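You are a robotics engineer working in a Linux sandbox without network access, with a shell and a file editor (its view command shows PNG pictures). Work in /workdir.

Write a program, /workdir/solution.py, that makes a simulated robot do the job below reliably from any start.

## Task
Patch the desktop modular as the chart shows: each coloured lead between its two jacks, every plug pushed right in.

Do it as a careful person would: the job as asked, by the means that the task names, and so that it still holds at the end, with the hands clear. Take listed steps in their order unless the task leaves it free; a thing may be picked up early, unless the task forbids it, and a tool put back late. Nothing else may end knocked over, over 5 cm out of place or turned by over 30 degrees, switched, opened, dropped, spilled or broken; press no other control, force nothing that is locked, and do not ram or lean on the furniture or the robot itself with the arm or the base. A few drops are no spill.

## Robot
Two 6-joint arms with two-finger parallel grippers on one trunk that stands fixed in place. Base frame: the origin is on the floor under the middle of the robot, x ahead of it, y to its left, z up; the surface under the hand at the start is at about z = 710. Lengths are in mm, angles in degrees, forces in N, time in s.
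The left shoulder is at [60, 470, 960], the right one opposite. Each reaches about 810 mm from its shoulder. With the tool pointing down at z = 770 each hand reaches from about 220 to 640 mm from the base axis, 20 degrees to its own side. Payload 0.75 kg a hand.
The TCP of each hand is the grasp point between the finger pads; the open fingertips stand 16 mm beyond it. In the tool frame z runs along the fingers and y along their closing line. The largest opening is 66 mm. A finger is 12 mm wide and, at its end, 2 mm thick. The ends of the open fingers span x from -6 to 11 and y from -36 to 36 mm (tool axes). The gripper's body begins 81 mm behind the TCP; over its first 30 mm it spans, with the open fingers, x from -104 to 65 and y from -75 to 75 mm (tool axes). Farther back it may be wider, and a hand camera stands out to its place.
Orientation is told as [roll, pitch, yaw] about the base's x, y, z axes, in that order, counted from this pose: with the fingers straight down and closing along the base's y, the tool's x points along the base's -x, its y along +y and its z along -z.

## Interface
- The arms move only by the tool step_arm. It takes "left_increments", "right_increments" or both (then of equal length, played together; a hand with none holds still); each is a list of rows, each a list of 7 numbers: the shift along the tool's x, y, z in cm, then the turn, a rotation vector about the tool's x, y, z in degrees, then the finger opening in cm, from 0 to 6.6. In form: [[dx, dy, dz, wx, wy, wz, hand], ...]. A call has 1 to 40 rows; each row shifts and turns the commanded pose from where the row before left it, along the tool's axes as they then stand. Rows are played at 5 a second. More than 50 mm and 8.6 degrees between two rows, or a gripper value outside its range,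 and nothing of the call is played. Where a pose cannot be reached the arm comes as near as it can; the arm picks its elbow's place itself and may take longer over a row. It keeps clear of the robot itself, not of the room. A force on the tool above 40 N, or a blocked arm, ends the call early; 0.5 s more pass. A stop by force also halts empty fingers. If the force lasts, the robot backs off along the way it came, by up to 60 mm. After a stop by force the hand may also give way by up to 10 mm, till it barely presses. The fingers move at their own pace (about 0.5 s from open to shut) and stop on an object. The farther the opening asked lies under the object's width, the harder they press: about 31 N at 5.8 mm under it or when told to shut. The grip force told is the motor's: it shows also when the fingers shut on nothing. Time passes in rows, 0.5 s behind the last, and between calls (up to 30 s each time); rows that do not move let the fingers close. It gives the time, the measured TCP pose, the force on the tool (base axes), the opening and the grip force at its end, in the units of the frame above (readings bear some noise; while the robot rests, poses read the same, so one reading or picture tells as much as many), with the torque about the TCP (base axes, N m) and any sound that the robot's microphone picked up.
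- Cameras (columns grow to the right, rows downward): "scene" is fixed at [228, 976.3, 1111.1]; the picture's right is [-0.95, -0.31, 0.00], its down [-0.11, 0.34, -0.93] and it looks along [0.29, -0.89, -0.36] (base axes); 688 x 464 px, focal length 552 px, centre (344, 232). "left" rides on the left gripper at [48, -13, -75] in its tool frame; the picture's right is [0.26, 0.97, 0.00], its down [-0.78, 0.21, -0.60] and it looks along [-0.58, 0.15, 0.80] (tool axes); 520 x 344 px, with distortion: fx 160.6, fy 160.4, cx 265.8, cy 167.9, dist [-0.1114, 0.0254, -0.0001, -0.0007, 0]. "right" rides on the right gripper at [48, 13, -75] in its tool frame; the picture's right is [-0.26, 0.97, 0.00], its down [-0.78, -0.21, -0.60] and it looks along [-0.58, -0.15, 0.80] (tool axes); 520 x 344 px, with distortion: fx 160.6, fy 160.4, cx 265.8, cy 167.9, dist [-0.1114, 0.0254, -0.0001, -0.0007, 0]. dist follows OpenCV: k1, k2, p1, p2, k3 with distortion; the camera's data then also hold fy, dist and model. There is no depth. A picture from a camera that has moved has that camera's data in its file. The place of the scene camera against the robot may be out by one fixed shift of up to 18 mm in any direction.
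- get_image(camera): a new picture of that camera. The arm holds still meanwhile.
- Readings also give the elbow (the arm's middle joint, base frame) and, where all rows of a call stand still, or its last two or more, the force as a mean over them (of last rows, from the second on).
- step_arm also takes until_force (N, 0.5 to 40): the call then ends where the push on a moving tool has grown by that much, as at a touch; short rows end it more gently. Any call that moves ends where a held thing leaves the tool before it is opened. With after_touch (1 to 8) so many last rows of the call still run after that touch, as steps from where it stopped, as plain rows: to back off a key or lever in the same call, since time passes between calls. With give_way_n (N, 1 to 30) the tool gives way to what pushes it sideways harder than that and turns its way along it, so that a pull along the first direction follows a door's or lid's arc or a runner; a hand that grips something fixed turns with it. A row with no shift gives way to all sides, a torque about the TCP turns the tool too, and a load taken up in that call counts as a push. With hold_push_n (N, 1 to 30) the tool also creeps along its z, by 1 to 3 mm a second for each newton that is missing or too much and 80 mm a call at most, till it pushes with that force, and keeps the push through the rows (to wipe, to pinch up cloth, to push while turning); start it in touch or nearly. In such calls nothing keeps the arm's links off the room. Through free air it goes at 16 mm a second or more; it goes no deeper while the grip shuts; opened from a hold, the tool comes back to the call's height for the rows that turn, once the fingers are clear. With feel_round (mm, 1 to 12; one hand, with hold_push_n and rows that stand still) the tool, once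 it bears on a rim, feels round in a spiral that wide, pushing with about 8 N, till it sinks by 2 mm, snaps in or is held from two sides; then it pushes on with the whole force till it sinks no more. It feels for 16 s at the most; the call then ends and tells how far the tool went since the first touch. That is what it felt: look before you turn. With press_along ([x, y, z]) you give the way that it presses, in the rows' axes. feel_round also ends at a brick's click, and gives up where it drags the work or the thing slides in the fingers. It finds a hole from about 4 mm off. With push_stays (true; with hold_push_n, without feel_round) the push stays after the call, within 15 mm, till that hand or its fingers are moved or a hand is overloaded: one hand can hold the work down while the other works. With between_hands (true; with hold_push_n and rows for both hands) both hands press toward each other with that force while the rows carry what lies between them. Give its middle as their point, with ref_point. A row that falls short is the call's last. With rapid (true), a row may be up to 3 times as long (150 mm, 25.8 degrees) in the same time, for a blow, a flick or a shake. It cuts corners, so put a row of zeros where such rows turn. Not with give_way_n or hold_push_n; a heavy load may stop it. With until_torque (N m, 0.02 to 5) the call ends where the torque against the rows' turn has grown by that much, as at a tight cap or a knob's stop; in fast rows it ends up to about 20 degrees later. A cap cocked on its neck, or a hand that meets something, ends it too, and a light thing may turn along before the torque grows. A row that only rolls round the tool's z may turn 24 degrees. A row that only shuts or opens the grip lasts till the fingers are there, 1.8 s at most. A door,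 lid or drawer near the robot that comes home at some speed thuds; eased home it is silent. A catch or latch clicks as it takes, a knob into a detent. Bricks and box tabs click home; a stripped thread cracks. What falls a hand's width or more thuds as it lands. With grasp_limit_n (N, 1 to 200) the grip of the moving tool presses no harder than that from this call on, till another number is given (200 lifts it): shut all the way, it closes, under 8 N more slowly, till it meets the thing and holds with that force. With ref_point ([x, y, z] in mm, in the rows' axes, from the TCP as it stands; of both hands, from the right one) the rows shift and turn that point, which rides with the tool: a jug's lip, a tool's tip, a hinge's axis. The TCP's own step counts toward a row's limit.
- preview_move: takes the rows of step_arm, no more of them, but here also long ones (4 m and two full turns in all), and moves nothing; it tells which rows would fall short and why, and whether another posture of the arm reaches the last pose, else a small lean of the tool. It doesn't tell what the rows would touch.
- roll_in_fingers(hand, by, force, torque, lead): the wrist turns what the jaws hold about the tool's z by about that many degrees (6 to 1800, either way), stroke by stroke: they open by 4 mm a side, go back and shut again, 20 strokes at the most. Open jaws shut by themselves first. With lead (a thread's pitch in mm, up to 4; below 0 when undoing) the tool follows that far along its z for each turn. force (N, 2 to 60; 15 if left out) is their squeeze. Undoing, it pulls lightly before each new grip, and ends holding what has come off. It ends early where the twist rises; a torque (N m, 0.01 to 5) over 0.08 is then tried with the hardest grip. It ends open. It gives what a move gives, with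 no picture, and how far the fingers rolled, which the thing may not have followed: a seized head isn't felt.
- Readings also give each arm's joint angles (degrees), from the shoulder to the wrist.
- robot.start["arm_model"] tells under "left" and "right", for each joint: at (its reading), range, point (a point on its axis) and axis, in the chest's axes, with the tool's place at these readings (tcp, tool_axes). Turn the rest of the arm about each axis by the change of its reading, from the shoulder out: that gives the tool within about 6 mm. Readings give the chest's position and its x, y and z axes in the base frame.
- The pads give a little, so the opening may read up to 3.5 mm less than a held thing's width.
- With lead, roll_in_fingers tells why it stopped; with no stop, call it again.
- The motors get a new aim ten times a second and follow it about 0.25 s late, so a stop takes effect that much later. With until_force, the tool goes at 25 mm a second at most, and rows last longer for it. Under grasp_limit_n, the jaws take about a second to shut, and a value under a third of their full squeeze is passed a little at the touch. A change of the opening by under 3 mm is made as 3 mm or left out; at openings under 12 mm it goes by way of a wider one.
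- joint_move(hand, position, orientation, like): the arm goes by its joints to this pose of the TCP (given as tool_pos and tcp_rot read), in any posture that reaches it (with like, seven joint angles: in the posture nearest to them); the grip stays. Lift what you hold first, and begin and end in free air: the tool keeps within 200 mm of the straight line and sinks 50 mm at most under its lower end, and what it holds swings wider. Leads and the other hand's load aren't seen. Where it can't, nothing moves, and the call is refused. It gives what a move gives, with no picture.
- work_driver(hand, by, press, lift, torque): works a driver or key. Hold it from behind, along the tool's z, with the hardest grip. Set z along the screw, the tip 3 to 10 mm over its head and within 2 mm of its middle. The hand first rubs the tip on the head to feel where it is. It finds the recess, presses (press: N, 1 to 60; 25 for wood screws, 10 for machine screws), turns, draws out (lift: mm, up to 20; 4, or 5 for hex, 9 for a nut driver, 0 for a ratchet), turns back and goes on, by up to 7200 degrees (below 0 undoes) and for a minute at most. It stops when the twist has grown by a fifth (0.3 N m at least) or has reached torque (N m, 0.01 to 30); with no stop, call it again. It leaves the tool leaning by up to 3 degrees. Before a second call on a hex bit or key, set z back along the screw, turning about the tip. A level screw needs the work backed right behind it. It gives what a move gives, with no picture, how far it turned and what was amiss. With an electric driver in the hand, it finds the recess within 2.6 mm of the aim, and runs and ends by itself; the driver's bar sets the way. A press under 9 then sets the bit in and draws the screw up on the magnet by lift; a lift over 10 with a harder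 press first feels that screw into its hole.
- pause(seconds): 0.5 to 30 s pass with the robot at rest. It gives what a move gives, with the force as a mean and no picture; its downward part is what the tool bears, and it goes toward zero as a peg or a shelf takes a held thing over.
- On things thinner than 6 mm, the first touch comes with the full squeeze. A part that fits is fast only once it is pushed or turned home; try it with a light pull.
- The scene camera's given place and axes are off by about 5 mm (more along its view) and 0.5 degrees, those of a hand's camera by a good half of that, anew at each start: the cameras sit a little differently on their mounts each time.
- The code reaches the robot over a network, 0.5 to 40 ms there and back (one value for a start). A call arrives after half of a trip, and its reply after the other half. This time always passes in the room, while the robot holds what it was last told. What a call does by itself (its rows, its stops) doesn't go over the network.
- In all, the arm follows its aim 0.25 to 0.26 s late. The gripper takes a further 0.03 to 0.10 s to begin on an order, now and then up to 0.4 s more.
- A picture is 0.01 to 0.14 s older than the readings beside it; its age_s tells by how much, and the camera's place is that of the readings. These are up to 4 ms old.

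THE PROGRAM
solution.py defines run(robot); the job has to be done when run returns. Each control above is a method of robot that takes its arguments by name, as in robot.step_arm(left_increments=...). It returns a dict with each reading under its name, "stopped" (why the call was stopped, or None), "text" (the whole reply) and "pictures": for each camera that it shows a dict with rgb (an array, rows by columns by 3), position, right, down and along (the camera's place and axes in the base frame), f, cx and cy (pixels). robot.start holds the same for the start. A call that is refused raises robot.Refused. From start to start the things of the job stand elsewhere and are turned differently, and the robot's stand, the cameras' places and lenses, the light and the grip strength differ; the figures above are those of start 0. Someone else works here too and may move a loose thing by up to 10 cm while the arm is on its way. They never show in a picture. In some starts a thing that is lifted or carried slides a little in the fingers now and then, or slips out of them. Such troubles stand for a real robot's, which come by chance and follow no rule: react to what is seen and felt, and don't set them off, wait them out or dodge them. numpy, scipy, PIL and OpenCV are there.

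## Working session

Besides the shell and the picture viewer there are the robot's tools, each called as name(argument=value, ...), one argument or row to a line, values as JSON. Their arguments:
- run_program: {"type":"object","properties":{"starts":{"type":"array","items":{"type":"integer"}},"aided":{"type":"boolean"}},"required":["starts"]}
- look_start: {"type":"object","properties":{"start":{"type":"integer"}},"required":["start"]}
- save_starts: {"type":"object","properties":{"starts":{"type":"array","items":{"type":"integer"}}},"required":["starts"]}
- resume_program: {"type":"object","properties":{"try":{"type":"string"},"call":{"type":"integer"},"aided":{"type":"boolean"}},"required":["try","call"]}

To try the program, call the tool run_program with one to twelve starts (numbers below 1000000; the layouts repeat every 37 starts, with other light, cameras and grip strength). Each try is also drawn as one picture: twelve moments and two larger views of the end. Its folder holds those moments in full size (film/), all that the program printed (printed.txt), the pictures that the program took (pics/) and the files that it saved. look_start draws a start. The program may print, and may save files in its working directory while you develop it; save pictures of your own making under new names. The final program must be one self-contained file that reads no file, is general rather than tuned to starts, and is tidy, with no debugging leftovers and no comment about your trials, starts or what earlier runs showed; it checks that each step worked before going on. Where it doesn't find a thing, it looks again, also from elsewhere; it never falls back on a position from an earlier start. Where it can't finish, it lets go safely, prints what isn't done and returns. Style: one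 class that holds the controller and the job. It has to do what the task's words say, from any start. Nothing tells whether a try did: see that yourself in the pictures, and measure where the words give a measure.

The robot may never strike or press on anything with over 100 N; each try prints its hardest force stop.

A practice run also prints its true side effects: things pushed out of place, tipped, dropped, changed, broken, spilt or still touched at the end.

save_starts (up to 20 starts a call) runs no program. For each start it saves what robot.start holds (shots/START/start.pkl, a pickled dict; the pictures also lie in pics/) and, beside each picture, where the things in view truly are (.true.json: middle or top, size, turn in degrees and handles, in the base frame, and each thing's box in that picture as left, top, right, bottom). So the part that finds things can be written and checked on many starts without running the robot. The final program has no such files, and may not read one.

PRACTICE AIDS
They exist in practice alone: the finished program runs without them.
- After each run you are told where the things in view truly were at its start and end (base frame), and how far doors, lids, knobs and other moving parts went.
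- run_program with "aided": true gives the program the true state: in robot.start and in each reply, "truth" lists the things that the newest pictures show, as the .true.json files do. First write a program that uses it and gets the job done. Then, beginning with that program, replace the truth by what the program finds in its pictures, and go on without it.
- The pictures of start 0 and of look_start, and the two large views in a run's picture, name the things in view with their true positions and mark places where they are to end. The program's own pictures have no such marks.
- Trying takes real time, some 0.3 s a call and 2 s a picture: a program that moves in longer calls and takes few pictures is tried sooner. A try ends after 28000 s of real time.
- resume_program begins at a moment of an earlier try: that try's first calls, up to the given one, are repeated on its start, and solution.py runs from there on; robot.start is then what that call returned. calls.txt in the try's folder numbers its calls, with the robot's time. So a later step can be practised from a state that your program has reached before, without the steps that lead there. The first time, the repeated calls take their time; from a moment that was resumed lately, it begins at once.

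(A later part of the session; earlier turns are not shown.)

run_program(
  starts=[223,236,237,241,242,249,250,252,253,255,256,257],
  aided=true,
)

```text
start 223: the program ran to its end; ended at 1878 s after 1321 calls; force stops 0; side effects: none; picture: runs/037_start223/film.png
truly, at the start (base frame, mm): blue patch lead middle [417.0, 490.0, 713.0]; blue patch plug middle [565.0, 481.0, 717.0], turned -101.0 degrees; blue patch plug middle [558.0, 442.0, 717.0], turned -101.0 degrees; orange patch lead middle [509.0, 309.0, 714.0]; orange patch plug middle [656.0, 364.0, 717.0], turned -73.0 degrees; orange patch plug middle [646.0, 323.0, 717.0], turned -69.0 degrees; yellow patch lead middle [478.0, 252.0, 715.0]; yellow patch plug middle [618.0, 273.0, 717.0], turned -95.0 degrees; yellow patch plug middle [631.0, 235.0, 717.0], turned -91.0 degrees; purple patch lead middle [458.0, -234.0, 713.0]; purple patch plug middle [606.0, -234.0, 717.0], turned -98.0 degrees; purple patch plug middle [601.0, -274.0, 717.0], turned -98.0 degrees; green patch lead middle [468.0, -346.0, 713.0]; green patch plug middle [614.0, -319.0, 717.0], turned -88.0 degrees; green patch plug middle [615.0, -359.0, 717.0], turned -88.0 degrees; red patch lead middle [512.0, -498.0, 713.0]
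truly, at the end (base frame, mm): blue patch lead middle [496.0, 39.0, 792.0]; blue patch plug middle [417.0, 39.0, 754.0], turned 166.0 degrees; blue patch plug middle [459.0, -23.0, 754.0], turned 101.0 degrees; orange patch lead middle [453.0, -53.0, 778.0]; orange patch plug middle [417.0, -23.0, 754.0], turned 151.0 degrees; orange patch plug middle [501.0, -147.0, 754.0], turned -17.0 degrees; yellow patch lead middle [473.0, 132.0, 773.0]; yellow patch plug middle [459.0, 163.0, 754.0], turned 92.0 degrees; yellow patch plug middle [501.0, 101.0, 754.0], turned -15.0 degrees; purple patch lead middle [503.0, -71.0, 826.0]; purple patch plug middle [417.0, -85.0, 754.0], turned -171.0 degrees; purple patch plug middle [459.0, -147.0, 754.0], turned 91.0 degrees; green patch lead middle [501.0, 59.0, 818.0]; green patch plug middle [417.0, 163.0, 754.0], turned -138.0 degrees; green patch plug middle [501.0, -85.0, 754.0], turned 159.0 degrees; red patch lead middle [458.0, 70.0, 775.0]
All leads are patched.
seated 12 moves 33 setbacks 19.0 real 3701
TRUE OK 10 of 12

start 236: the program ran to its end; ended at 2196 s after 1510 calls; force stops 1, the hardest at 40 N; side effects: none; picture: runs/037_start236/film.png
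truly, at the start (base frame, mm): blue patch lead middle [535.0, 479.0, 713.0]; blue patch plug middle [683.0, 475.0, 717.0], turned -99.0 degrees; blue patch plug middle [677.0, 436.0, 717.0], turned -99.0 degrees; orange patch lead middle [346.0, 406.0, 713.0]; orange patch plug middle [494.0, 412.0, 717.0], turned -95.0 degrees; orange patch plug middle [491.0, 372.0, 717.0], turned -95.0 degrees; yellow patch lead middle [496.0, 293.0, 713.0]; yellow patch plug middle [636.0, 336.0, 717.0], turned -77.0 degrees; yellow patch plug middle [646.0, 297.0, 717.0], turned -77.0 degrees; purple patch lead middle [414.0, -210.0, 713.0]; purple patch plug middle [558.0, -175.0, 717.0], turned -84.0 degrees; purple patch plug middle [562.0, -215.0, 717.0], turned -84.0 degrees; green patch lead middle [520.0, -272.0, 713.0]; green patch plug middle [666.0, -246.0, 717.0], turned -88.0 degrees; green patch plug middle [667.0, -286.0, 717.0], turned -88.0 degrees; red patch lead middle [379.0, -309.0, 713.0]
truly, at the end (base frame, mm): blue patch lead middle [450.0, 110.0, 798.0]; blue patch plug middle [394.0, 87.0, 754.0], turned -40.0 degrees; blue patch plug middle [436.0, 26.0, 754.0], turned 83.0 degrees; orange patch lead middle [491.0, -12.0, 797.0]; orange patch plug middle [394.0, 26.0, 754.0], turned 148.0 degrees; orange patch plug middle [477.0, -99.0, 754.0], turned 144.0 degrees; yellow patch lead middle [518.0, 190.0, 769.0]; yellow patch plug middle [437.0, 211.0, 754.0], turned 106.0 degrees; yellow patch plug middle [478.0, 149.0, 754.0], turned -81.0 degrees; purple patch lead middle [475.0, -19.0, 812.0]; purple patch plug middle [393.0, -36.0, 754.0], turned -155.0 degrees; purple patch plug middle [435.0, -99.0, 754.0], turned 90.0 degrees; green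 patch lead middle [470.0, 105.0, 797.0]; green patch plug middle [395.0, 212.0, 754.0], turned 150.0 degrees; green patch plug middle [477.0, -37.0, 754.0], turned 42.0 degrees; red patch lead middle [395.0, 66.0, 787.0]
All leads are patched.
seated 12 moves 38 setbacks 23.5 real 3917
TRUE OK 10 of 12

start 237: the program ran to its end; ended at 2204 s after 1558 calls; force stops 0; side effects: none; picture: runs/037_start237/film.png
truly, at the start (base frame, mm): blue patch lead middle [390.0, 376.0, 713.0]; blue patch plug middle [523.0, 441.0, 717.0], turned -72.0 degrees; blue patch plug middle [536.0, 402.0, 717.0], turned -72.0 degrees; orange patch lead middle [504.0, 398.0, 719.0]; orange patch plug middle [645.0, 358.0, 717.0], turned -112.0 degrees; orange patch plug middle [630.0, 321.0, 717.0], turned -112.0 degrees; yellow patch lead middle [433.0, 255.0, 713.0]; yellow patch plug middle [580.0, 275.0, 717.0], turned -90.0 degrees; yellow patch plug middle [580.0, 235.0, 717.0], turned -90.0 degrees; purple patch lead middle [506.0, -277.0, 713.0]; purple patch plug middle [640.0, -230.0, 717.0], turned -67.0 degrees; purple patch plug middle [656.0, -267.0, 717.0], turned -67.0 degrees; green patch lead middle [339.0, -386.0, 713.0]; green patch plug middle [467.0, -310.0, 717.0], turned -67.0 degrees; green patch plug middle [482.0, -347.0, 717.0], turned -67.0 degrees; red patch lead middle [363.0, -462.0, 713.0]
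truly, at the end (base frame, mm): blue patch lead middle [371.0, 47.0, 780.0]; blue patch plug middle [370.0, 37.0, 754.0], turned 160.0 degrees; blue patch plug middle [409.0, -26.0, 754.0], turned 43.0 degrees; orange patch lead middle [448.0, -73.0, 782.0]; orange patch plug middle [367.0, -25.0, 754.0], turned -131.0 degrees; orange patch plug middle [447.0, -152.0, 754.0], turned -53.0 degrees; yellow patch lead middle [432.0, 127.0, 773.0]; yellow patch plug middle [416.0, 160.0, 754.0], turned 93.0 degrees; yellow patch plug middle [456.0, 96.0, 754.0], turned -13.0 degrees; purple patch lead middle [358.0, -80.0, 772.0]; purple patch plug middle [365.0, -87.0, 754.0], turned 113.0 degrees; purple patch plug middle [405.0, -150.0, 754.0], turned 47.0 degrees; green patch lead middle [423.0, 65.0, 796.0]; green patch plug middle [449.0, -90.0, 754.0], turned -97.0 degrees; green patch plug middle [374.0, 161.0, 754.0], turned 20.0 degrees; red patch lead middle [380.0, 32.0, 778.0]
All leads are patched.
seated 12 moves 33 setbacks 26.0 real 4932
TRUE OK 10 of 12

start 241: the program ran to its end; ended at 2255 s after 1539 calls; force stops 3, the hardest at 40 N; side effects: none; picture: runs/037_start241/film.png
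truly, at the start (base frame, mm): blue patch lead middle [446.0, 506.0, 713.0]; blue patch plug middle [590.0, 472.0, 717.0], turned -111.0 degrees; blue patch plug middle [576.0, 435.0, 717.0], turned -111.0 degrees; orange patch lead middle [457.0, 332.0, 716.0]; orange patch plug middle [592.0, 394.0, 717.0], turned -72.0 degrees; orange patch plug middle [605.0, 345.0, 717.0], turned -76.0 degrees; yellow patch lead middle [506.0, 331.0, 714.0]; yellow patch plug middle [647.0, 265.0, 717.0], turned -124.0 degrees; yellow patch plug middle [608.0, 234.0, 717.0], turned -116.0 degrees; purple patch lead middle [435.0, -232.0, 713.0]; purple patch plug middle [584.0, -224.0, 717.0], turned -98.0 degrees; purple patch plug middle [578.0, -264.0, 717.0], turned -98.0 degrees; green patch lead middle [410.0, -353.0, 713.0]; green patch plug middle [554.0, -318.0, 717.0], turned -84.0 degrees; green patch plug middle [558.0, -358.0, 717.0], turned -84.0 degrees; red patch lead middle [408.0, -435.0, 713.0]
truly, at the end (base frame, mm): blue patch lead middle [366.0, 70.0, 795.0]; blue patch plug middle [361.0, 39.0, 754.0], turned 111.0 degrees; blue patch plug middle [404.0, -22.0, 754.0], turned -41.0 degrees; orange patch lead middle [378.0, -101.0, 775.0]; orange patch plug middle [447.0, -146.0, 754.0], turned 84.0 degrees; orange patch plug middle [362.0, -23.0, 754.0], turned -80.0 degrees; yellow patch lead middle [473.0, 118.0, 773.0]; yellow patch plug middle [402.0, 164.0, 754.0], turned 84.0 degrees; yellow patch plug middle [445.0, 102.0, 754.0], turned -8.0 degrees; purple patch lead middle [432.0, -60.0, 798.0]; purple patch plug middle [362.0, -85.0, 754.0], turned -98.0 degrees; purple patch plug middle [405.0, -146.0, 754.0], turned 88.0 degrees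; green patch lead middle [379.0, 36.0, 780.0]; green patch plug middle [447.0, -84.0, 754.0], turned 124.0 degrees; green patch plug middle [360.0, 163.0, 754.0], turned 55.0 degrees; red patch lead middle [419.0, 64.0, 779.0]
All leads are patched.
seated 12 moves 35 setbacks 24.0 real 4523
TRUE OK 10 of 12

start 242: the program ran to its end; ended at 2595 s after 1784 calls; force stops 0; side effects: none; picture: runs/037_start242/film.png
truly, at the start (base frame, mm): blue patch lead middle [320.0, 498.0, 713.0]; blue patch plug middle [463.0, 460.0, 717.0], turned -113.0 degrees; blue patch plug middle [447.0, 423.0, 717.0], turned -113.0 degrees; orange patch lead middle [509.0, 305.0, 713.0]; orange patch plug middle [635.0, 307.0, 717.0], turned -68.0 degrees; orange patch plug middle [649.0, 270.0, 717.0], turned -68.0 degrees; yellow patch lead middle [346.0, 275.0, 713.0]; yellow patch plug middle [492.0, 295.0, 717.0], turned -90.0 degrees; yellow patch plug middle [493.0, 255.0, 717.0], turned -90.0 degrees; purple patch lead middle [375.0, -275.0, 713.0]; purple patch plug middle [519.0, -238.0, 717.0], turned -83.0 degrees; purple patch plug middle [524.0, -278.0, 717.0], turned -83.0 degrees; green patch lead middle [433.0, -339.0, 713.0]; green patch plug middle [581.0, -324.0, 717.0], turned -90.0 degrees; green patch plug middle [578.0, -364.0, 717.0], turned -92.0 degrees; red patch lead middle [332.0, -428.0, 715.0]
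truly, at the end (base frame, mm): blue patch lead middle [436.0, 50.0, 788.0]; blue patch plug middle [431.0, -31.0, 754.0], turned -123.0 degrees; blue patch plug middle [384.0, 26.0, 754.0], turned -15.0 degrees; orange patch lead middle [398.0, -95.0, 771.0]; orange patch plug middle [390.0, -36.0, 754.0], turned 70.0 degrees; orange patch plug middle [485.0, -151.0, 754.0], turned 45.0 degrees; yellow patch lead middle [496.0, 112.0, 772.0]; yellow patch plug middle [413.0, 154.0, 754.0], turned 86.0 degrees; yellow patch plug middle [461.0, 96.0, 754.0], turned 34.0 degrees; purple patch lead middle [428.0, -67.0, 794.0]; purple patch plug middle [396.0, -98.0, 754.0], turned -127.0 degrees; purple patch plug middle [443.0, -155.0, 754.0], turned 52.0 degrees; green patch lead middle [466.0, 46.0, 820.0]; green patch plug middle [372.0, 149.0, 754.0], turned 65.0 degrees; green patch plug middle [479.0, -89.0, 754.0], turned 124.0 degrees; red patch lead middle [471.0, 82.0, 793.0]
truly, parts that move: wobbler rate knob turns from 0 (shut) to 270 (open) degrees: 135 at the start, 135 to 135 on the way, 135 at the end; oscillator tune knob turns from 0 (shut) to 270 (open) degrees: 135 at the start, 135 to 135 on the way, 135 at the end; amplifier gain knob turns from 0 (shut) to 270 (open) degrees: 135 at the start, 135 to 135 on the way, 135 at the end; envelope decay knob turns from 0 (shut) to 270 (open) degrees: 135 at the start, 135 to 135 on the way, 135 at the end; sequencer tempo knob turns from 0 (shut) to 270 (open) degrees: 135 at the start, 135 to 135 on the way, 135 at the end
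All leads are patched.
seated 12 moves 44 setbacks 33.5 real 4964
TRUE OK 10 of 12

start 249: the program ran to its end; ended at 2087 s after 1446 calls; force stops 1, the hardest at 40 N; side effects: none; picture: runs/037_start249/film.png
truly, at the start (base frame, mm): blue patch lead middle [355.0, 486.0, 713.0]; blue patch plug middle [496.0, 442.0, 717.0], turned -115.0 degrees; blue patch plug middle [479.0, 405.0, 717.0], turned -115.0 degrees; orange patch lead middle [513.0, 323.0, 713.0]; orange patch plug middle [639.0, 368.0, 717.0], turned -58.0 degrees; orange patch plug middle [660.0, 334.0, 717.0], turned -58.0 degrees; yellow patch lead middle [423.0, 277.0, 713.0]; yellow patch plug middle [571.0, 279.0, 717.0], turned -97.0 degrees; yellow patch plug middle [566.0, 239.0, 717.0], turned -97.0 degrees; purple patch lead middle [511.0, -266.0, 713.0]; purple patch plug middle [650.0, -214.0, 717.0], turned -77.0 degrees; purple patch plug middle [659.0, -253.0, 717.0], turned -77.0 degrees; green patch lead middle [436.0, -335.0, 713.0]; green patch plug middle [580.0, -303.0, 717.0], turned -85.0 degrees; green patch plug middle [584.0, -342.0, 717.0], turned -86.0 degrees; red patch lead middle [419.0, -482.0, 713.0]
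truly, at the end (base frame, mm): blue patch lead middle [369.0, 13.0, 770.0]; blue patch plug middle [405.0, 37.0, 754.0], turned 102.0 degrees; blue patch plug middle [444.0, -27.0, 754.0], turned -48.0 degrees; orange patch lead middle [470.0, -72.0, 780.0]; orange patch plug middle [402.0, -25.0, 754.0], turned -115.0 degrees; orange patch plug middle [481.0, -153.0, 754.0], turned 93.0 degrees; yellow patch lead middle [542.0, 124.0, 779.0]; yellow patch plug middle [452.0, 159.0, 754.0], turned 112.0 degrees; yellow patch plug middle [491.0, 95.0, 754.0], turned 28.0 degrees; purple patch lead middle [389.0, -73.0, 769.0]; purple patch plug middle [400.0, -87.0, 754.0], turned -164.0 degrees; purple patch plug middle [439.0, -151.0, 754.0], turned 47.0 degrees; green patch lead middle [432.0, 24.0, 795.0]; green patch plug middle [410.0, 160.0, 754.0], turned 85.0 degrees; green patch plug middle [483.0, -91.0, 754.0], turned 36.0 degrees; red patch lead middle [448.0, 87.0, 791.0]
All leads are patched.
seated 12 moves 41 setbacks 28.0 real 4126
TRUE OK 10 of 12

start 250: the program ran to its end; ended at 1628 s after 1166 calls; force stops 0; side effects: none; picture: runs/037_start250/film.png
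truly, at the start (base frame, mm): blue patch lead middle [514.0, 468.0, 713.0]; blue patch plug middle [659.0, 498.0, 717.0], turned -86.0 degrees; blue patch plug middle [662.0, 458.0, 717.0], turned -86.0 degrees; orange patch lead middle [533.0, 361.0, 713.0]; orange patch plug middle [672.0, 410.0, 717.0], turned -76.0 degrees; orange patch plug middle [681.0, 371.0, 717.0], turned -81.0 degrees; yellow patch lead middle [437.0, 291.0, 713.0]; yellow patch plug middle [585.0, 301.0, 717.0], turned -89.0 degrees; yellow patch plug middle [583.0, 287.0, 717.0], turned -86.0 degrees; purple patch lead middle [453.0, -179.0, 713.0]; purple patch plug middle [603.0, -185.0, 717.0], turned -108.0 degrees; purple patch plug middle [591.0, -223.0, 717.0], turned -108.0 degrees; green patch lead middle [359.0, -275.0, 715.0]; green patch plug middle [507.0, -265.0, 717.0], turned -94.0 degrees; green patch plug middle [503.0, -323.0, 717.0], turned -106.0 degrees; red patch lead middle [480.0, -312.0, 713.0]
truly, at the end (base frame, mm): blue patch lead middle [443.0, 88.0, 796.0]; blue patch plug middle [409.0, 19.0, 754.0], turned 136.0 degrees; blue patch plug middle [369.0, 82.0, 754.0], turned 110.0 degrees; orange patch lead middle [440.0, 4.0, 792.0]; orange patch plug middle [446.0, -106.0, 754.0], turned -135.0 degrees; orange patch plug middle [367.0, 20.0, 754.0], turned -54.0 degrees; yellow patch lead middle [461.0, 133.0, 780.0]; yellow patch plug middle [415.0, 205.0, 754.0], turned 104.0 degrees; yellow patch plug middle [455.0, 141.0, 754.0], turned -5.0 degrees; purple patch lead middle [364.0, -14.0, 791.0]; purple patch plug middle [364.0, -42.0, 754.0], turned -163.0 degrees; purple patch plug middle [404.0, -105.0, 754.0], turned 122.0 degrees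; green patch lead middle [447.0, 83.0, 810.0]; green patch plug middle [373.0, 206.0, 754.0], turned 42.0 degrees; green patch plug middle [448.0, -44.0, 754.0], turned 74.0 degrees; red patch lead middle [434.0, 95.0, 779.0]
All leads are patched.
seated 12 moves 27 setbacks 12.0 real 2895
TRUE OK 10 of 12

start 252: the program ran to its end; ended at 1954 s after 1349 calls; force stops 0; side effects: none; picture: runs/037_start252/film.png
truly, at the start (base frame, mm): blue patch lead middle [406.0, 476.0, 713.0]; blue patch plug middle [550.0, 509.0, 717.0], turned -85.0 degrees; blue patch plug middle [554.0, 469.0, 717.0], turned -85.0 degrees; orange patch lead middle [427.0, 350.0, 713.0]; orange patch plug middle [565.0, 406.0, 717.0], turned -72.0 degrees; orange patch plug middle [572.0, 373.0, 717.0], turned -74.0 degrees; yellow patch lead middle [377.0, 268.0, 724.0]; yellow patch plug middle [527.0, 289.0, 717.0], turned 107.0 degrees; yellow patch plug middle [514.0, 264.0, 717.0], turned 78.0 degrees; purple patch lead middle [485.0, -208.0, 714.0]; purple patch plug middle [622.0, -154.0, 717.0], turned -74.0 degrees; purple patch plug middle [633.0, -192.0, 717.0], turned -81.0 degrees; green patch lead middle [443.0, -230.0, 715.0]; green patch plug middle [591.0, -251.0, 717.0], turned -108.0 degrees; green patch plug middle [573.0, -301.0, 717.0], turned -107.0 degrees; red patch lead middle [315.0, -315.0, 713.0]
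truly, at the end (base frame, mm): blue patch lead middle [422.0, -2.0, 802.0]; blue patch plug middle [343.0, 71.0, 754.0], turned 135.0 degrees; blue patch plug middle [388.0, 12.0, 754.0], turned 107.0 degrees; orange patch lead middle [405.0, -11.0, 785.0]; orange patch plug middle [437.0, -110.0, 754.0], turned 101.0 degrees; orange patch plug middle [346.0, 10.0, 754.0], turned -166.0 degrees; yellow patch lead middle [438.0, 136.0, 788.0]; yellow patch plug middle [424.0, 138.0, 754.0], turned 154.0 degrees; yellow patch plug middle [378.0, 198.0, 754.0], turned -125.0 degrees; purple patch lead middle [330.0, -57.0, 763.0]; purple patch plug middle [395.0, -112.0, 754.0], turned 68.0 degrees; purple patch plug middle [350.0, -52.0, 754.0], turned 60.0 degrees; green patch lead middle [383.0, 76.0, 830.0]; green patch plug middle [434.0, -48.0, 754.0], turned -126.0 degrees; green patch plug middle [336.0, 195.0, 754.0], turned 48.0 degrees; red patch lead middle [417.0, 122.0, 794.0]
All leads are patched.
seated 12 moves 32 setbacks 13.0 real 3563
TRUE OK 10 of 12

start 253: the program ran to its end; ended at 2763 s after 2013 calls; force stops 1, the hardest at 40 N; side effects: none; picture: runs/037_start253/film.png
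truly, at the start (base frame, mm): blue patch lead middle [506.0, 396.0, 718.0]; blue patch plug middle [644.0, 447.0, 717.0], turned -76.0 degrees; blue patch plug middle [654.0, 408.0, 717.0], turned -76.0 degrees; orange patch lead middle [406.0, 389.0, 713.0]; orange patch plug middle [552.0, 366.0, 717.0], turned -106.0 degrees; orange patch plug middle [541.0, 328.0, 717.0], turned -106.0 degrees; yellow patch lead middle [442.0, 264.0, 713.0]; yellow patch plug middle [588.0, 286.0, 717.0], turned -89.0 degrees; yellow patch plug middle [589.0, 246.0, 717.0], turned -89.0 degrees; purple patch lead middle [426.0, -262.0, 713.0]; purple patch plug middle [570.0, -227.0, 717.0], turned -84.0 degrees; purple patch plug middle [574.0, -266.0, 717.0], turned -84.0 degrees; green patch lead middle [538.0, -383.0, 713.0]; green patch plug middle [661.0, -328.0, 717.0], turned -54.0 degrees; green patch plug middle [685.0, -360.0, 717.0], turned -54.0 degrees; red patch lead middle [420.0, -453.0, 713.0]
truly, at the end (base frame, mm): blue patch lead middle [467.0, 49.0, 783.0]; blue patch plug middle [476.0, -25.0, 754.0], turned -112.0 degrees; blue patch plug middle [437.0, 39.0, 754.0], turned 73.0 degrees; orange patch lead middle [460.0, -61.0, 782.0]; orange patch plug middle [512.0, -150.0, 754.0], turned -11.0 degrees; orange patch plug middle [434.0, -23.0, 754.0], turned -25.0 degrees; yellow patch lead middle [492.0, 62.0, 785.0]; yellow patch plug middle [485.0, 161.0, 754.0], turned 78.0 degrees; yellow patch plug middle [524.0, 98.0, 754.0], turned -72.0 degrees; purple patch lead middle [444.0, -63.0, 783.0]; purple patch plug middle [431.0, -85.0, 754.0], turned 167.0 degrees; purple patch plug middle [470.0, -148.0, 754.0], turned 83.0 degrees; green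 patch lead middle [473.0, 58.0, 780.0]; green patch plug middle [443.0, 163.0, 754.0], turned -1.0 degrees; green patch plug middle [515.0, -89.0, 754.0], turned 10.0 degrees; red patch lead middle [469.0, 38.0, 774.0]
truly, parts that move: amplifier gain knob turns from 0 (shut) to 270 (open) degrees: 135 at the start, 135 to 135 on the way, 135 at the end; envelope decay knob turns from 0 (shut) to 270 (open) degrees: 135 at the start, 135 to 135 on the way, 135 at the end
All leads are patched.
seated 12 moves 47 setbacks 43.5 real 6071
TRUE OK 10 of 12

start 255: the program ran to its end; ended at 1550 s after 1123 calls; force stops 0; side effects: none; picture: runs/037_start255/film.png
truly, at the start (base frame, mm): blue patch lead middle [491.0, 260.0, 715.0]; blue patch plug middle [595.0, 366.0, 717.0], turned -55.0 degrees; blue patch plug middle [619.0, 336.0, 717.0], turned -52.0 degrees; orange patch lead middle [415.0, 206.0, 718.0]; orange patch plug middle [558.0, 247.0, 716.0], turned 105.0 degrees; orange patch plug middle [556.0, 190.0, 719.0], turned 78.0 degrees; yellow patch lead middle [433.0, 155.0, 713.0]; yellow patch plug middle [580.0, 175.0, 717.0], turned -90.0 degrees; yellow patch plug middle [580.0, 135.0, 717.0], turned -90.0 degrees; purple patch lead middle [443.0, -342.0, 713.0]; purple patch plug middle [589.0, -315.0, 717.0], turned -87.0 degrees; purple patch plug middle [591.0, -355.0, 717.0], turned -87.0 degrees; green patch lead middle [538.0, -480.0, 713.0]; green patch plug middle [670.0, -423.0, 717.0], turned -65.0 degrees; green patch plug middle [687.0, -460.0, 717.0], turned -65.0 degrees; red patch lead middle [332.0, -501.0, 713.0]
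truly, at the end (base frame, mm): blue patch lead middle [505.0, -46.0, 797.0]; blue patch plug middle [482.0, -120.0, 754.0], turned 143.0 degrees; blue patch plug middle [440.0, -58.0, 754.0], turned -115.0 degrees; orange patch lead middle [526.0, -211.0, 778.0]; orange patch plug middle [523.0, -244.0, 754.0], turned -78.0 degrees; orange patch plug middle [440.0, -120.0, 754.0], turned -65.0 degrees; yellow patch lead middle [558.0, 41.0, 779.0]; yellow patch plug middle [482.0, 66.0, 754.0], turned 103.0 degrees; yellow patch plug middle [524.0, 4.0, 754.0], turned -41.0 degrees; purple patch lead middle [522.0, -164.0, 821.0]; purple patch plug middle [439.0, -182.0, 754.0], turned -165.0 degrees; purple patch plug middle [481.0, -244.0, 754.0], turned 106.0 degrees; green patch lead middle [445.0, -49.0, 792.0]; green patch plug middle [523.0, -182.0, 754.0], turned -141.0 degrees; green patch plug middle [440.0, 66.0, 754.0], turned 86.0 degrees; red patch lead middle [543.0, -15.0, 794.0]
All leads are patched.
seated 12 moves 28 setbacks 9.5 real 2897
TRUE OK 10 of 12

start 256: the program ran to its end; ended at 3242 s after 2198 calls; force stops 2, the hardest at 40 N; side effects: none; picture: runs/037_start256/film.png
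truly, at the start (base frame, mm): blue patch lead middle [483.0, 453.0, 713.0]; blue patch plug middle [631.0, 456.0, 717.0], turned -96.0 degrees; blue patch plug middle [627.0, 417.0, 717.0], turned -96.0 degrees; orange patch lead middle [412.0, 350.0, 713.0]; orange patch plug middle [559.0, 363.0, 717.0], turned -93.0 degrees; orange patch plug middle [557.0, 323.0, 717.0], turned -93.0 degrees; yellow patch lead middle [404.0, 260.0, 713.0]; yellow patch plug middle [549.0, 289.0, 717.0], turned -86.0 degrees; yellow patch plug middle [552.0, 249.0, 717.0], turned -86.0 degrees; purple patch lead middle [551.0, -174.0, 739.0]; purple patch plug middle [687.0, -218.0, 717.0], turned -119.0 degrees; purple patch plug middle [668.0, -252.0, 717.0], turned -119.0 degrees; green patch lead middle [391.0, -284.0, 713.0]; green patch plug middle [537.0, -311.0, 717.0], turned -108.0 degrees; green patch plug middle [524.0, -349.0, 717.0], turned -108.0 degrees; red patch lead middle [537.0, -410.0, 713.0]
truly, at the end (base frame, mm): blue patch lead middle [466.0, -32.0, 805.0]; blue patch plug middle [449.0, -21.0, 758.0], turned 113.0 degrees; blue patch plug middle [413.0, 45.0, 754.0], turned 153.0 degrees; orange patch lead middle [412.0, 347.0, 713.0]; orange patch plug middle [560.0, 358.0, 717.0], turned -97.0 degrees; orange patch plug middle [557.0, 317.0, 717.0], turned -90.0 degrees; yellow patch lead middle [475.0, 141.0, 768.0]; yellow patch plug middle [469.0, 164.0, 754.0], turned 69.0 degrees; yellow patch plug middle [504.0, 97.0, 754.0], turned -37.0 degrees; purple patch lead middle [418.0, -65.0, 769.0]; purple patch plug middle [400.0, -78.0, 754.0], turned 173.0 degrees; purple patch plug middle [435.0, -144.0, 754.0], turned -9.0 degrees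; green patch lead middle [452.0, 80.0, 787.0]; green patch plug middle [483.0, -88.0, 754.0], turned 120.0 degrees; green patch plug middle [428.0, 168.0, 754.0], turned -33.0 degrees; red patch lead middle [435.0, -22.0, 784.0]
dev cap
seated 9 moves 61 setbacks 67.5 real 6698
TRUE OK 7 of 12

start 257: the program ran to its end; ended at 2167 s after 1502 calls; force stops 0; side effects: none; picture: runs/037_start257/film.png
truly, at the start (base frame, mm): blue patch lead middle [494.0, 269.0, 714.0]; blue patch plug middle [642.0, 252.0, 717.0], turned -104.0 degrees; blue patch plug middle [632.0, 213.0, 717.0], turned -105.0 degrees; orange patch lead middle [387.0, 314.0, 713.0]; orange patch plug middle [535.0, 304.0, 717.0], turned -102.0 degrees; orange patch plug middle [527.0, 264.0, 717.0], turned -102.0 degrees; yellow patch lead middle [366.0, 207.0, 713.0]; yellow patch plug middle [513.0, 225.0, 717.0], turned -91.0 degrees; yellow patch plug middle [513.0, 185.0, 717.0], turned -91.0 degrees; purple patch lead middle [393.0, -320.0, 713.0]; purple patch plug middle [537.0, -279.0, 717.0], turned -82.0 degrees; purple patch plug middle [540.0, -319.0, 717.0], turned -82.0 degrees; green patch lead middle [293.0, -421.0, 714.0]; green patch plug middle [437.0, -392.0, 717.0], turned 105.0 degrees; green patch plug middle [437.0, -414.0, 720.0], turned 89.0 degrees; red patch lead middle [499.0, -427.0, 713.0]
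truly, at the end (base frame, mm): blue patch lead middle [323.0, -59.0, 771.0]; blue patch plug middle [344.0, -12.0, 754.0], turned 117.0 degrees; blue patch plug middle [388.0, -72.0, 754.0], turned 139.0 degrees; orange patch lead middle [431.0, -117.0, 793.0]; orange patch plug middle [433.0, -195.0, 754.0], turned -105.0 degrees; orange patch plug middle [346.0, -73.0, 754.0], turned 52.0 degrees; yellow patch lead middle [397.0, 59.0, 762.0]; yellow patch plug middle [383.0, 114.0, 754.0], turned 93.0 degrees; yellow patch plug middle [426.0, 53.0, 754.0], turned -64.0 degrees; purple patch lead middle [364.0, -117.0, 817.0]; purple patch plug middle [347.0, -136.0, 754.0], turned -64.0 degrees; purple patch plug middle [391.0, -196.0, 754.0], turned 99.0 degrees; green patch lead middle [412.0, 3.0, 801.0]; green patch plug middle [431.0, -133.0, 754.0], turned -156.0 degrees; green patch plug middle [341.0, 112.0, 754.0], turned -79.0 degrees; red patch lead middle [387.0, 10.0, 780.0]
truly, parts that move: wobbler rate knob turns from 0 (shut) to 270 (open) degrees: 135 at the start, 135 to 135 on the way, 135 at the end; filter colour knob turns from 0 (shut) to 270 (open) degrees: 135 at the start, 135 to 135 on the way, 135 at the end; fan speed dial turns from 0 (shut) to 150 (open) degrees: 0 at the start, 0 to 0 on the way, 0 at the end; amplifier gain knob turns from 0 (shut) to 270 (open) degrees: 135 at the start, 135 to 135 on the way, 135 at the end; oscillator tune knob turns from 0 (shut) to 270 (open) degrees: 135 at the start, 135 to 135 on the way, 135 at the end; envelope decay knob turns from 0 (shut) to 270 (open) degrees: 135 at the start, 135 to 135 on the way, 135 at the end; sequencer tempo knob turns from 0 (shut) to 270 (open) degrees: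 135 at the start, 135 to 135 on the way, 135 at the end
All leads are patched.
seated 12 moves 37 setbacks 26.0 real 4508
TRUE OK 10 of 12
```

```bash
cd /workdir && cat lg.py && grep -n "====\|plan_move\|lead_order" runs/037_start256/log.txt | cut -c1-200 | awk 'NR%1==0' | grep -v "====" | head -80
```

```text
import sys,re
run=sys.argv[1]; lo,hi=(int(sys.argv[2]),int(sys.argv[3])) if len(sys.argv)>3 else (0,1e9); FULL=len(sys.argv)>4
num=lambda s:[float(x) for x in re.findall(r'-?\d+\.?\d*(?:e-?\d+)?',s)]
out=[]
for l in open(f'runs/{run}/log.txt').read().split('\n'):
    m=re.match(r'(\d+) +(\S+) *(.*)',l)
    if not m:
        if l.strip(): out.append('\n'+l[:200])
        continue
    n,k,r=int(m[1]),m[2],m[3]
    if not lo<=n<=hi: continue
    pre,_,res=r.rpartition('->'); res=res.strip(); t=None
    if k=='====': t=f'\n{n} {r.split()[0][:3]}:'
    elif k=='plan_move':
        g=re.match(r'grasp\((\w)\w+ tilt (\S+) (.*) m (\S+)\) to (.*)',res)
        if not g: t='NO MOVE'
        else:
            v=num(g[3]); src=f'{v[0]:.0f}{v[1]:.0f}' if len(v)==2 else f'[{v[2]:.0f},{v[3]:.0f}'+(f',{v[4]:.0f}' if v[4]>722 else '')+f' y{(v[5]+180)%360-180:.0f}'+(f' r{v[0]:.0f}' if v[0] else '')+']'
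            t=f'{g[1].upper()}{g[2]} {src} m{g[4]}>'+re.sub(r'[(), ]','',g[5])
    elif k=='find_plugs': t=('notfound'+re.sub(r'[ ]','',pre)) if res=='()' else (f'F{re.sub(" ","",pre)}' if FULL else None)
    elif k=='measure_hold':
        v=num(res); t=f'C{v[0]:.0f},{v[1]:.0f}'+('' if v[-3]>.5 and v[-2]>.55 and v[-1]>.6 else f'(p{v[-3]:.1f} m{v[-2]:.1f} e{v[-1]:.1f})')
    elif k=='measure_standing':
        v=num(res); z=num(pre)[2:]; t=f'M{v[0]:.0f}@{v[1]:.1f}'+(f'/{784-z[0]:.0f}'+(f't{z[1]:.0f}' if z[1]>4 else '') if z else '')
    elif k=='close_on': w=float(res); t=None if 11.2<w<13 else f'width{w:.1f}'
    elif k=='T': v=num(r); t=f'T({v[0]:.1f},{v[1]:.1f},{v[2]:.1f})' if FULL else f'T{v[2]:.0f}'
    elif k=='slide':
        st=r.split(); tail=[x for x in st if x in('SNAP','ASTRAY')]; d=st[0]; st=[x if FULL else re.sub(r'\(.*','',x) for x in st[1:] if x not in tail]
        if FULL: t=f's{d} '+' '.join(st+tail)
        elif d in('37','4'): t=('push' if d=='37' else 'pull')+(st[-1] if st else '-')+''.join(tail)
        elif st: t='s'+st[-1]+''.join(tail)
    elif k=='is_caught': t=f'W{pre.strip()}'+('' if res=='True' else 'FALSE')
    elif k=='STOP': t='OOR' if 'out of reach' in r else 'FORCE' if 'passed its limit' in r else 'STOP:'+r[35:90]
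    elif k=='heard': t=None if 'snap' in r else 'heard '+r
    elif k in('take_loose','take_standing'): t=None if res=='True' else k+'FAIL'
    elif k=='grip_standing': t='gripFAIL' if res=='None' else None
    elif k=='enter_jack': t='enterFAIL' if res=='None' else None
    elif k=='deliver': t='' if res=='None' else '='+re.sub(r'[(), ]','',res)
    elif k=='hoist': t='hoist'+str([round(x) for x in num(pre)[:2]]).replace(' ','')+(' SNAG' if '{' in pre else '')
    elif k=='lay_down': t='LAY'+str([round(x) for x in num(pre)[:3]]).replace(' ','')
    elif k=='guide': v=num(pre); t=f'guideFAIL({v[0]:.0f},{v[1]:.0f},{v[2]:.0f})'
    elif k=='follow': t='SNAG'+str([round(x) for x in num(pre)[:3]]).replace(' ','') if '{' in pre else None
    elif k=='lower': t='L'+str(num(pre)[:3]).replace(' ','') if FULL else None
    elif k=='ring': t='R'+r.replace('  ',' ') if FULL else None
    elif k=='calibrate': t='P'+str([round(x) for x in num(pre)[:4]]).replace(' ','') if lo==0 and not out else None
    elif k in('survey','read_chart','lead_order','swing_to'): t=None
    elif k in('clear_mouth','inspect_hold','hover','travel','inspect'): t=k+('FAIL' if k in('hover','travel') else '')
    elif k=='sweep': t='SWEEP'+('+' if 'True' in pre else '-')+pre.split('hd')[1].replace('  ',' ').replace(' end ','').strip()
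    elif k=='shows_plug': t='seen' if res=='True' else 'unseen'
    elif k=='shows_cable_at': t='CABLE' if res=='True' else None
    elif k=='strain': t='strain'+r.split()[0]
    elif k=='refind_panel': t='refind'+str([round(x) for x in num(pre)[:4]]).replace(' ','')+res[0]
    else: t=k+' '+r[:100]
    if t: out.append(t)
print(re.sub(r'(T-?\d+)( T-?\d+)+',lambda m:'T'+m[0].replace(' T',',')[1:],' '.join(out)))
7:65  lead_order  -> (yellow, red, blue, orange, green, purple)
10:69  plan_move  -> grasp(left tilt 45 ((0, 0), 'plug([545. 292. 716.] yaw 4 pitch 0 s 1.47)') m 1.4) to (0, 1) HOIST
26:113  plan_move  -> grasp(left tilt 45 ((0, 0), 'plug([475. 346. 716.] yaw 27 pitch 0 s 1.40)') m 1.4) to (1, 0)
30:115  plan_move  -> grasp(left tilt 36 (0, 1) m 1.5) to (0, 1) HOIST
51:169  plan_move  -> grasp(left tilt 40 ((0, 0), 'plug([546. 394. 716.] yaw 49 pitch 0 s 1.43)') m 1.3) to (1, 0)
55:171  plan_move  -> grasp(left tilt 36 (0, 1) m 1.5) to (0, 1) HOIST
74:224  plan_move  -> grasp(left tilt 33 ((0, 0), 'plug([503. 400. 716.] yaw 51 pitch 0 s 1.45)') m 1.2) to (1, 0)
94:271  plan_move  -> grasp(left tilt 36 (0, 1) m 1.5) to (0, 1)
102:295  plan_move  -> grasp(left tilt 54 (1, 0) m 1.3) to (1, 0)
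110:316  plan_move  -> grasp(left tilt 46 (0, 1) m 0.7) to (0, 1)
120:354  plan_move  -> grasp(left tilt 62 (0, 1) m 0.7) to (0, 1)
130:383  plan_move  -> grasp(right tilt 33 ((0, 0), 'plug([ 683. -384.  716.] yaw 16 pitch 0 s 1.62)') m 0.9) to (5, 0) HOIST
154:452  plan_move  -> grasp(right tilt 36 (5, 0) m 1.6) to (5, 0) HOIST
172:498  plan_move  -> grasp(right tilt 45 ((0, 0), 'plug([ 457. -335.  716.] yaw 24 pitch 0 s 1.59)') m 1.4) to (3, 0)
186:531  plan_move  -> grasp(right tilt 36 (5, 0) m 1.6) to (1, 2)
211:599  plan_move  -> grasp(right tilt 36 (3, 0) m 1.5) to (3, 0)
219:622  plan_move  -> grasp(left tilt 36 (1, 2) m 1.6) to (1, 2)
228:656  plan_move  -> grasp(left tilt 45 ((0, 0), 'plug([628. 459. 716.] yaw -6 pitch 0 s 1.84)') m 1.1) to (0, 2) HOIST
244:700  plan_move  -> grasp(left tilt 40 ((0, 0), 'plug([511. 375. 716.] yaw 43 pitch 0 s 1.89)') m 1.3) to (3, 1)
248:702  plan_move  -> grasp(left tilt 36 (0, 2) m 1.6) to (0, 2) HOIST
278:784  plan_move  -> grasp(left tilt 33 ((0, 0), 'plug([489. 327. 716.] yaw 54 pitch 0 s 1.82)') m 0.9) to (3, 1)
282:786  plan_move  -> grasp(left tilt 36 (0, 2) m 1.1) to (0, 0) HOIST
304:839  plan_move  -> grasp(left tilt 33 ((-10, 0), 'plug([654. 319. 716.] yaw 48 pitch 0 s 1.78)') m 0.5) to (3, 1)
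317:870  plan_move  -> grasp(left tilt 40 ((-10, 0), 'plug([660. 338. 716.] yaw 40 pitch 0 s 1.80)') m 0.9) to (3, 1)
329:904  plan_move  -> grasp(left tilt 45 ((0, 0), 'plug([469. 354. 716.] yaw 12 pitch 0 s 1.82)') m 1.4) to (3, 1)
343:948  plan_move  -> grasp(left tilt 36 (0, 0) m 1.4) to (2, 2)
351:962  plan_move  -> grasp(left tilt 36 (0, 0) m 1.2) to (2, 2)
368:997  plan_move  -> grasp(right tilt 36 (3, 1) m 1.6) to (5, 1) HOIST
384:1038  plan_move  -> grasp(right tilt 45 ((0, 0), 'plug([ 412. -310.  716.] yaw 30 pitch 0 s 1.43)') m 1.4) to (5, 1) HOIST
393:1058  plan_move  -> grasp(right tilt 40 ((0, 0), 'plug([ 410. -392.  716.] yaw 343 pitch 0 s 1.15)') m 1.3) to (5, 1) HOIST
412:1108  plan_move  -> grasp(right tilt 40 ((0, 0), 'plug([ 455. -317.  716.] yaw 342 pitch 0 s 1.43)') m 1.3) to (3, 1)
425:1139  plan_move  -> grasp(right tilt 36 (5, 1) m 1.6) to (2, 2)
435:1159  plan_move  -> grasp(right tilt 36 (3, 1) m 1.2) to (5, 0) HOIST
454:1210  plan_move  -> grasp(right tilt -15 ((19, 4), 'plug([ 420. -225.  716.] yaw 292 pitch 0 s 1.51)') m -3.6) to None
459:1219  plan_move  -> grasp(right tilt 15 ((27, 5), 'plug([ 419. -231.  725.] yaw 290 pitch 0 s 1.31)') m -2.3) to (3, 1)
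475:1252  plan_move  -> None
478:1259  plan_move  -> grasp(right tilt 45 ((0, 0), 'plug([ 536. -307.  716.] yaw 343 pitch 0 s 1.34)') m 1.4) to (5, 2) HOIST
494:1302  plan_move  -> grasp(right tilt 33 ((0, 0), 'plug([ 406. -320.  716.] yaw 291 pitch 0 s 1.63)') m 0.9) to (3, 2)
508:1332  plan_move  -> grasp(right tilt 54 (5, 2) m 1.6) to (4, 0)
523:1363  plan_move  -> grasp(left tilt 36 (3, 2) m 1.6) to (0, 2)
541:1405  plan_move  -> grasp(right tilt 36 (4, 0) m 1.4) to (4, 0)
549:1429  plan_move  -> grasp(left tilt 36 (0, 2) m 1.2) to (0, 2)
556:1454  plan_move  -> grasp(left tilt 46 (0, 2) m 0.4) to (0, 2)
566:1519  plan_move  -> grasp(right tilt 33 ((10, 3), 'plug([ 684. -259.  716.] yaw 333 pitch 0 s 1.71)') m -0.1) to (5, 1) HOIST
589:1551  plan_move  -> grasp(right tilt 40 ((10, 3), 'plug([ 699. -242.  716.] yaw 353 pitch 0 s 1.54)') m 0.2) to (5, 1) HOIST
606:1597  plan_move  -> grasp(right tilt 45 ((0, 0), 'plug([ 445. -298.  716.] yaw 319 pitch 0 s 1.85)') m 1.4) to (4, 2)
624:1641  plan_move  -> grasp(right tilt 36 (5, 1) m 1.4) to (5, 1)
632:1665  plan_move  -> grasp(right tilt 36 (4, 2) m 1.6) to (4, 2)
640:1690  plan_move  -> grasp(right tilt 62 (4, 2) m 0.7) to (4, 2)
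650:1730  plan_move  -> grasp(left tilt 46 (4, 2) m 1.0) to (4, 2)
659:1766  plan_move  -> grasp(right tilt 46 (4, 2) m 0.7) to (4, 2)
672:1814  plan_move  -> grasp(right tilt 46 (4, 2) m 0.6) to (4, 2)
681:1844  plan_move  -> grasp(left tilt 46 (4, 2) m 0.4) to (4, 2)
690:1885  lead_order  -> (blue, orange)
692:1885  plan_move  -> grasp(right tilt 36 (5, 0) m 1.4) to (2, 2)
713:1936  plan_move  -> grasp(right tilt 54 (3, 1) m 1.2) to (3, 1)
721:1965  plan_move  -> grasp(left tilt 36 (2, 2) m 1.6) to (2, 2)
729:1988  plan_move  -> grasp(right tilt 54 (3, 1) m -0.2) to (3, 1)
739:2037  plan_move  -> grasp(left tilt 54 (3, 1) m 0.3) to (3, 1)
751:2073  plan_move  -> grasp(right tilt 54 (3, 1) m -0.7) to (3, 1)
761:2123  plan_move  -> grasp(left tilt 54 (3, 1) m -0.3) to (3, 1)
769:2147  plan_move  -> grasp(right tilt 62 (3, 1) m -0.6) to (3, 1)
774:2157  plan_move  -> grasp(left tilt 54 (3, 1) m -0.7) to (3, 1)
```

```bash
cd /workdir && python3 lg.py 037_start256 600 2300
```

```text
M12@0.8 push30:8SNAP M32@0.8 
622 red: L36 12 m1.6>12 M19@0.8 push29:14SNAP M30@0.8 
648 blu: L45 [628,459 y-6] m1.1>02HOIST C47,0 C47,-1 hoist[502,344] T-3 s8:1 s14:7 W =02 
694 blu: L40 [511,375 y43] m1.3>31 CABLE take_looseFAIL 
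702 blu: L36 02 m1.6>02HOIST M16@0.9/17 pull-5:-6 forget (0, 2) -> None C36,1 hoist[502,344] T-0,-1,-1,-1,-1,-1,-1,-1 enterFAIL C31,1 inspect_hold T-2 s10:1 s12:1 W =02 
778 blu: L33 [489,327 y54] m0.9>31 CABLE take_looseFAIL 
786 blu: L36 02 m1.1>00HOIST M10@0.7/10 pull4:-2 forget (0, 2) -> None C35,1 hoist[502,344] T-1,-5 s9:1 s13:2 W =00 
830 blu: OOR L33 [654,319 y48 r-10] m0.5>31 C34,-13 C34,-13 inspect_hold LAY[664,331,716] 
866 blu: L40 [660,338 y40 r-10] m0.9>31 C43,-17(p0.0 m0.9 e0.7) C42,-17(p0.0 m0.8 e0.8) inspect_hold take_looseFAIL LAY[466,346,717] 
900 blu: L45 [469,354 y12] m1.4>31 C46,0 T3,0 s4:5 s14:3 W =31 
948 blu: L36 00 m1.4>22 M18@0.4/18 strain13 strain18 guideFAIL(-3,3,-8) gripFAIL take_standingFAIL 
962 blu: L36 00 m1.2>22 M17@0.6/18 strain12 strain13 strain12 strain15 pull1~-19 forget (0, 0) -> None C36,9 inspect_hold LAY[508,228,773] 
990 blu: R36 31 m1.6>51HOIST M12@0.8/12 pull-1:-6 forget (3, 1) -> None hoist[451,-334] FORCE LAY[415,-337,725] refind[457,6,743,-4]T 
1032 blu: R45 [412,-310 y30] m1.4>51HOIST STOP:and): the held thing left the tool; the commanded pose  width0.0 take_looseFAIL refind[457,6,743,-4]T 
1054 blu: R40 [410,-392 y-17] m1.3>51HOIST C25,1 C26,1 inspect_hold C26,2 hoist[451,-334] T-0,-2 s8:2 s12:2 W =51 
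1102 blu: R40 [455,-317 y-18] m1.3>31 C44,1 T-4 s10:3 s13~8 W =31 
1139 blu: R36 51 m1.6>22 M13@0.8/13 pull-5:-6 forget (5, 1) -> None take_standingFAIL LAY[446,-145,849] 
1153 blu: R36 31 m1.2>50HOIST M10@0.8/10 pull-1:-7 forget (3, 1) -> None C37,-1 hoist[451,-334] refind[457,6,743,-4]T T-3 s10:2 s13:6 W =50 
1204 blu: R-15 [420,-225 y-68 r19] m-3.6>None guideFAIL(4,-11,-16) take_looseFAIL 
1215 blu: R15 [419,-231,725 y-70 r27] m-2.3>31 C27,-7 C28,-8 inspect_hold T-4 s9:1 s13:1 W =31 
1252 ora: NO MOVE 
1252 gre: R45 [536,-307 y-17] m1.4>52HOIST C47,0 C47,0 hoist[490,-337] T-2 s8:3 s14:3 W =52 
1294 gre: R33 [406,-320 y-69] m0.9>32 C34,0 T-4 s8:1 s12:2 W =32 
1332 gre: R54 52 m1.6>40 M15@0.7/15 pull1:-2 forget (5, 2) -> None T-5 s9:1 s14:3 W =40 
1363 gre: L36 32 m1.6>02 M12@0.7/12 pull4:-1 forget (3, 2) -> None T-4 s10:2 s12:6 M7@0.0/15 unseen s19:3 W =02 
1405 gre: R36 40 m1.4>40 M16@0.7/15 push31~16SNAP M30@0.3/30 
1429 gre: L36 02 m1.2>02 M18@0.8/18 push31:14SNAP 
1454 gre: L46 02 m0.4>02 M31@0.7/30 T5 SWEEP+-10[ 0.2 -1. 31.4] push31~27 M32@0.3/30 
1491 pur: R33 [684,-259 y-27 r10] m-0.1>51HOIST C36,-0 strain48 SNAG[665,-249,784] travelFAIL hoist[701,-216] SNAG travelFAIL travelFAIL travelFAIL travelFAIL travelFAIL travelFAIL travelFAIL travelFAIL LAY[693,-251,726] refind[457,6,743,-4]T 
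1547 pur: R40 [699,-242 y-7 r10] m0.2>51HOIST C43,1 C43,1 hoist[490,-337] T-3 s9:3 s13~8 W =51 
1591 pur: R45 [445,-298 y-41] m1.4>42 C46,1 T-1,-5 s8:1 s14:7 M18@0.1/14 unseen s18~11 W =42 
1641 pur: R36 51 m1.4>51 M18@0.7/14 push34:11SNAP M32@0.6/30 
1665 pur: R36 42 m1.6>42 M19@0.9/19 push28~24 W M27@0.5/26 
1690 pur: R62 42 m0.7>42 M26@0.8/26 T1 SWEEP+-40[14.5 0.2 22.1] push30:24 W M26@0.9/26 
1730 pur: L46 42 m1.0>42 M26@0.9/26 SWEEP-150[-21.4 -2.2 24.7] push30~29 W M26@0.6/26 
1766 pur: R46 42 m0.7>42 M26@0.8/26 T2 SWEEP+30[ 1.4 -2.8 24.9] FORCE push30~29 W M24@0.4/26 refind[457,6,743,-4]T 
1814 pur: R46 42 m0.6>42 M26@0.8/26 SWEEP--160[-18.3  4.4 26.7] push30~28 W M24@0.5/25 
1844 pur: L46 42 m0.4>42 M25@0.8/25 T5 SWEEP+-40[23.1 -0.8 25.3] push30~16SNAP M30@0.6/30 
1885 blu: R36 50 m1.4>22 M14@0.5/15 pull-2:-8 forget (5, 0) -> None C36,2 inspect_hold T-1,-5 s7:1 s13:3 M18@0.5/15 unseen s19:10 W =22 
1936 blu: R54 31 m1.2>31 M13@0.9/15 push27~24 W M27@0.5/26 
1965 blu: L36 22 m1.6>22 M18@0.9/19 push28:7SNAP M30@0.4/30 
1988 blu: R54 31 m-0.2>31 M26@0.9/26 T5 SWEEP+-10[-6.2 1. 21.2] push30~26 W M25@0.5/26 
2037 blu: L54 31 m0.3>31 M26@0.9/26 strain15 strain16 guideFAIL(6,5,0) SWEEP-160[11.5 -5.8 17.6] push31~26SNAP M28@0.5/28 
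2073 blu: R54 31 m-0.7>31 M26@0.9/26 T2 SWEEP+-0[-3.  0.1 24.9] push29~27 W M27@0.7/25 
2123 blu: L54 31 m-0.3>31 M25@0.8/25 SWEEP-180[-19.5  5.3 15. ] strain15 strain17 guideFAIL(-1,-4,6) gripFAIL 
2147 blu: R62 31 m-0.6>31 strain16 guideFAIL(-10,-1,-11) gripFAIL 
2157 blu: L54 31 m-0.7>31 strain16 guideFAIL(-5,4,-10) gripFAIL 
2168 blu: 
BAD blue (3, 1) [449.0, -21.0, 758.0] 1 
BAD orange (0, 0) [560.0, 358.0, 717.0] 90 
BAD orange (0, 0) [557.0, 317.0, 717.0] 90 
TRUE OK 7 believed 9
```

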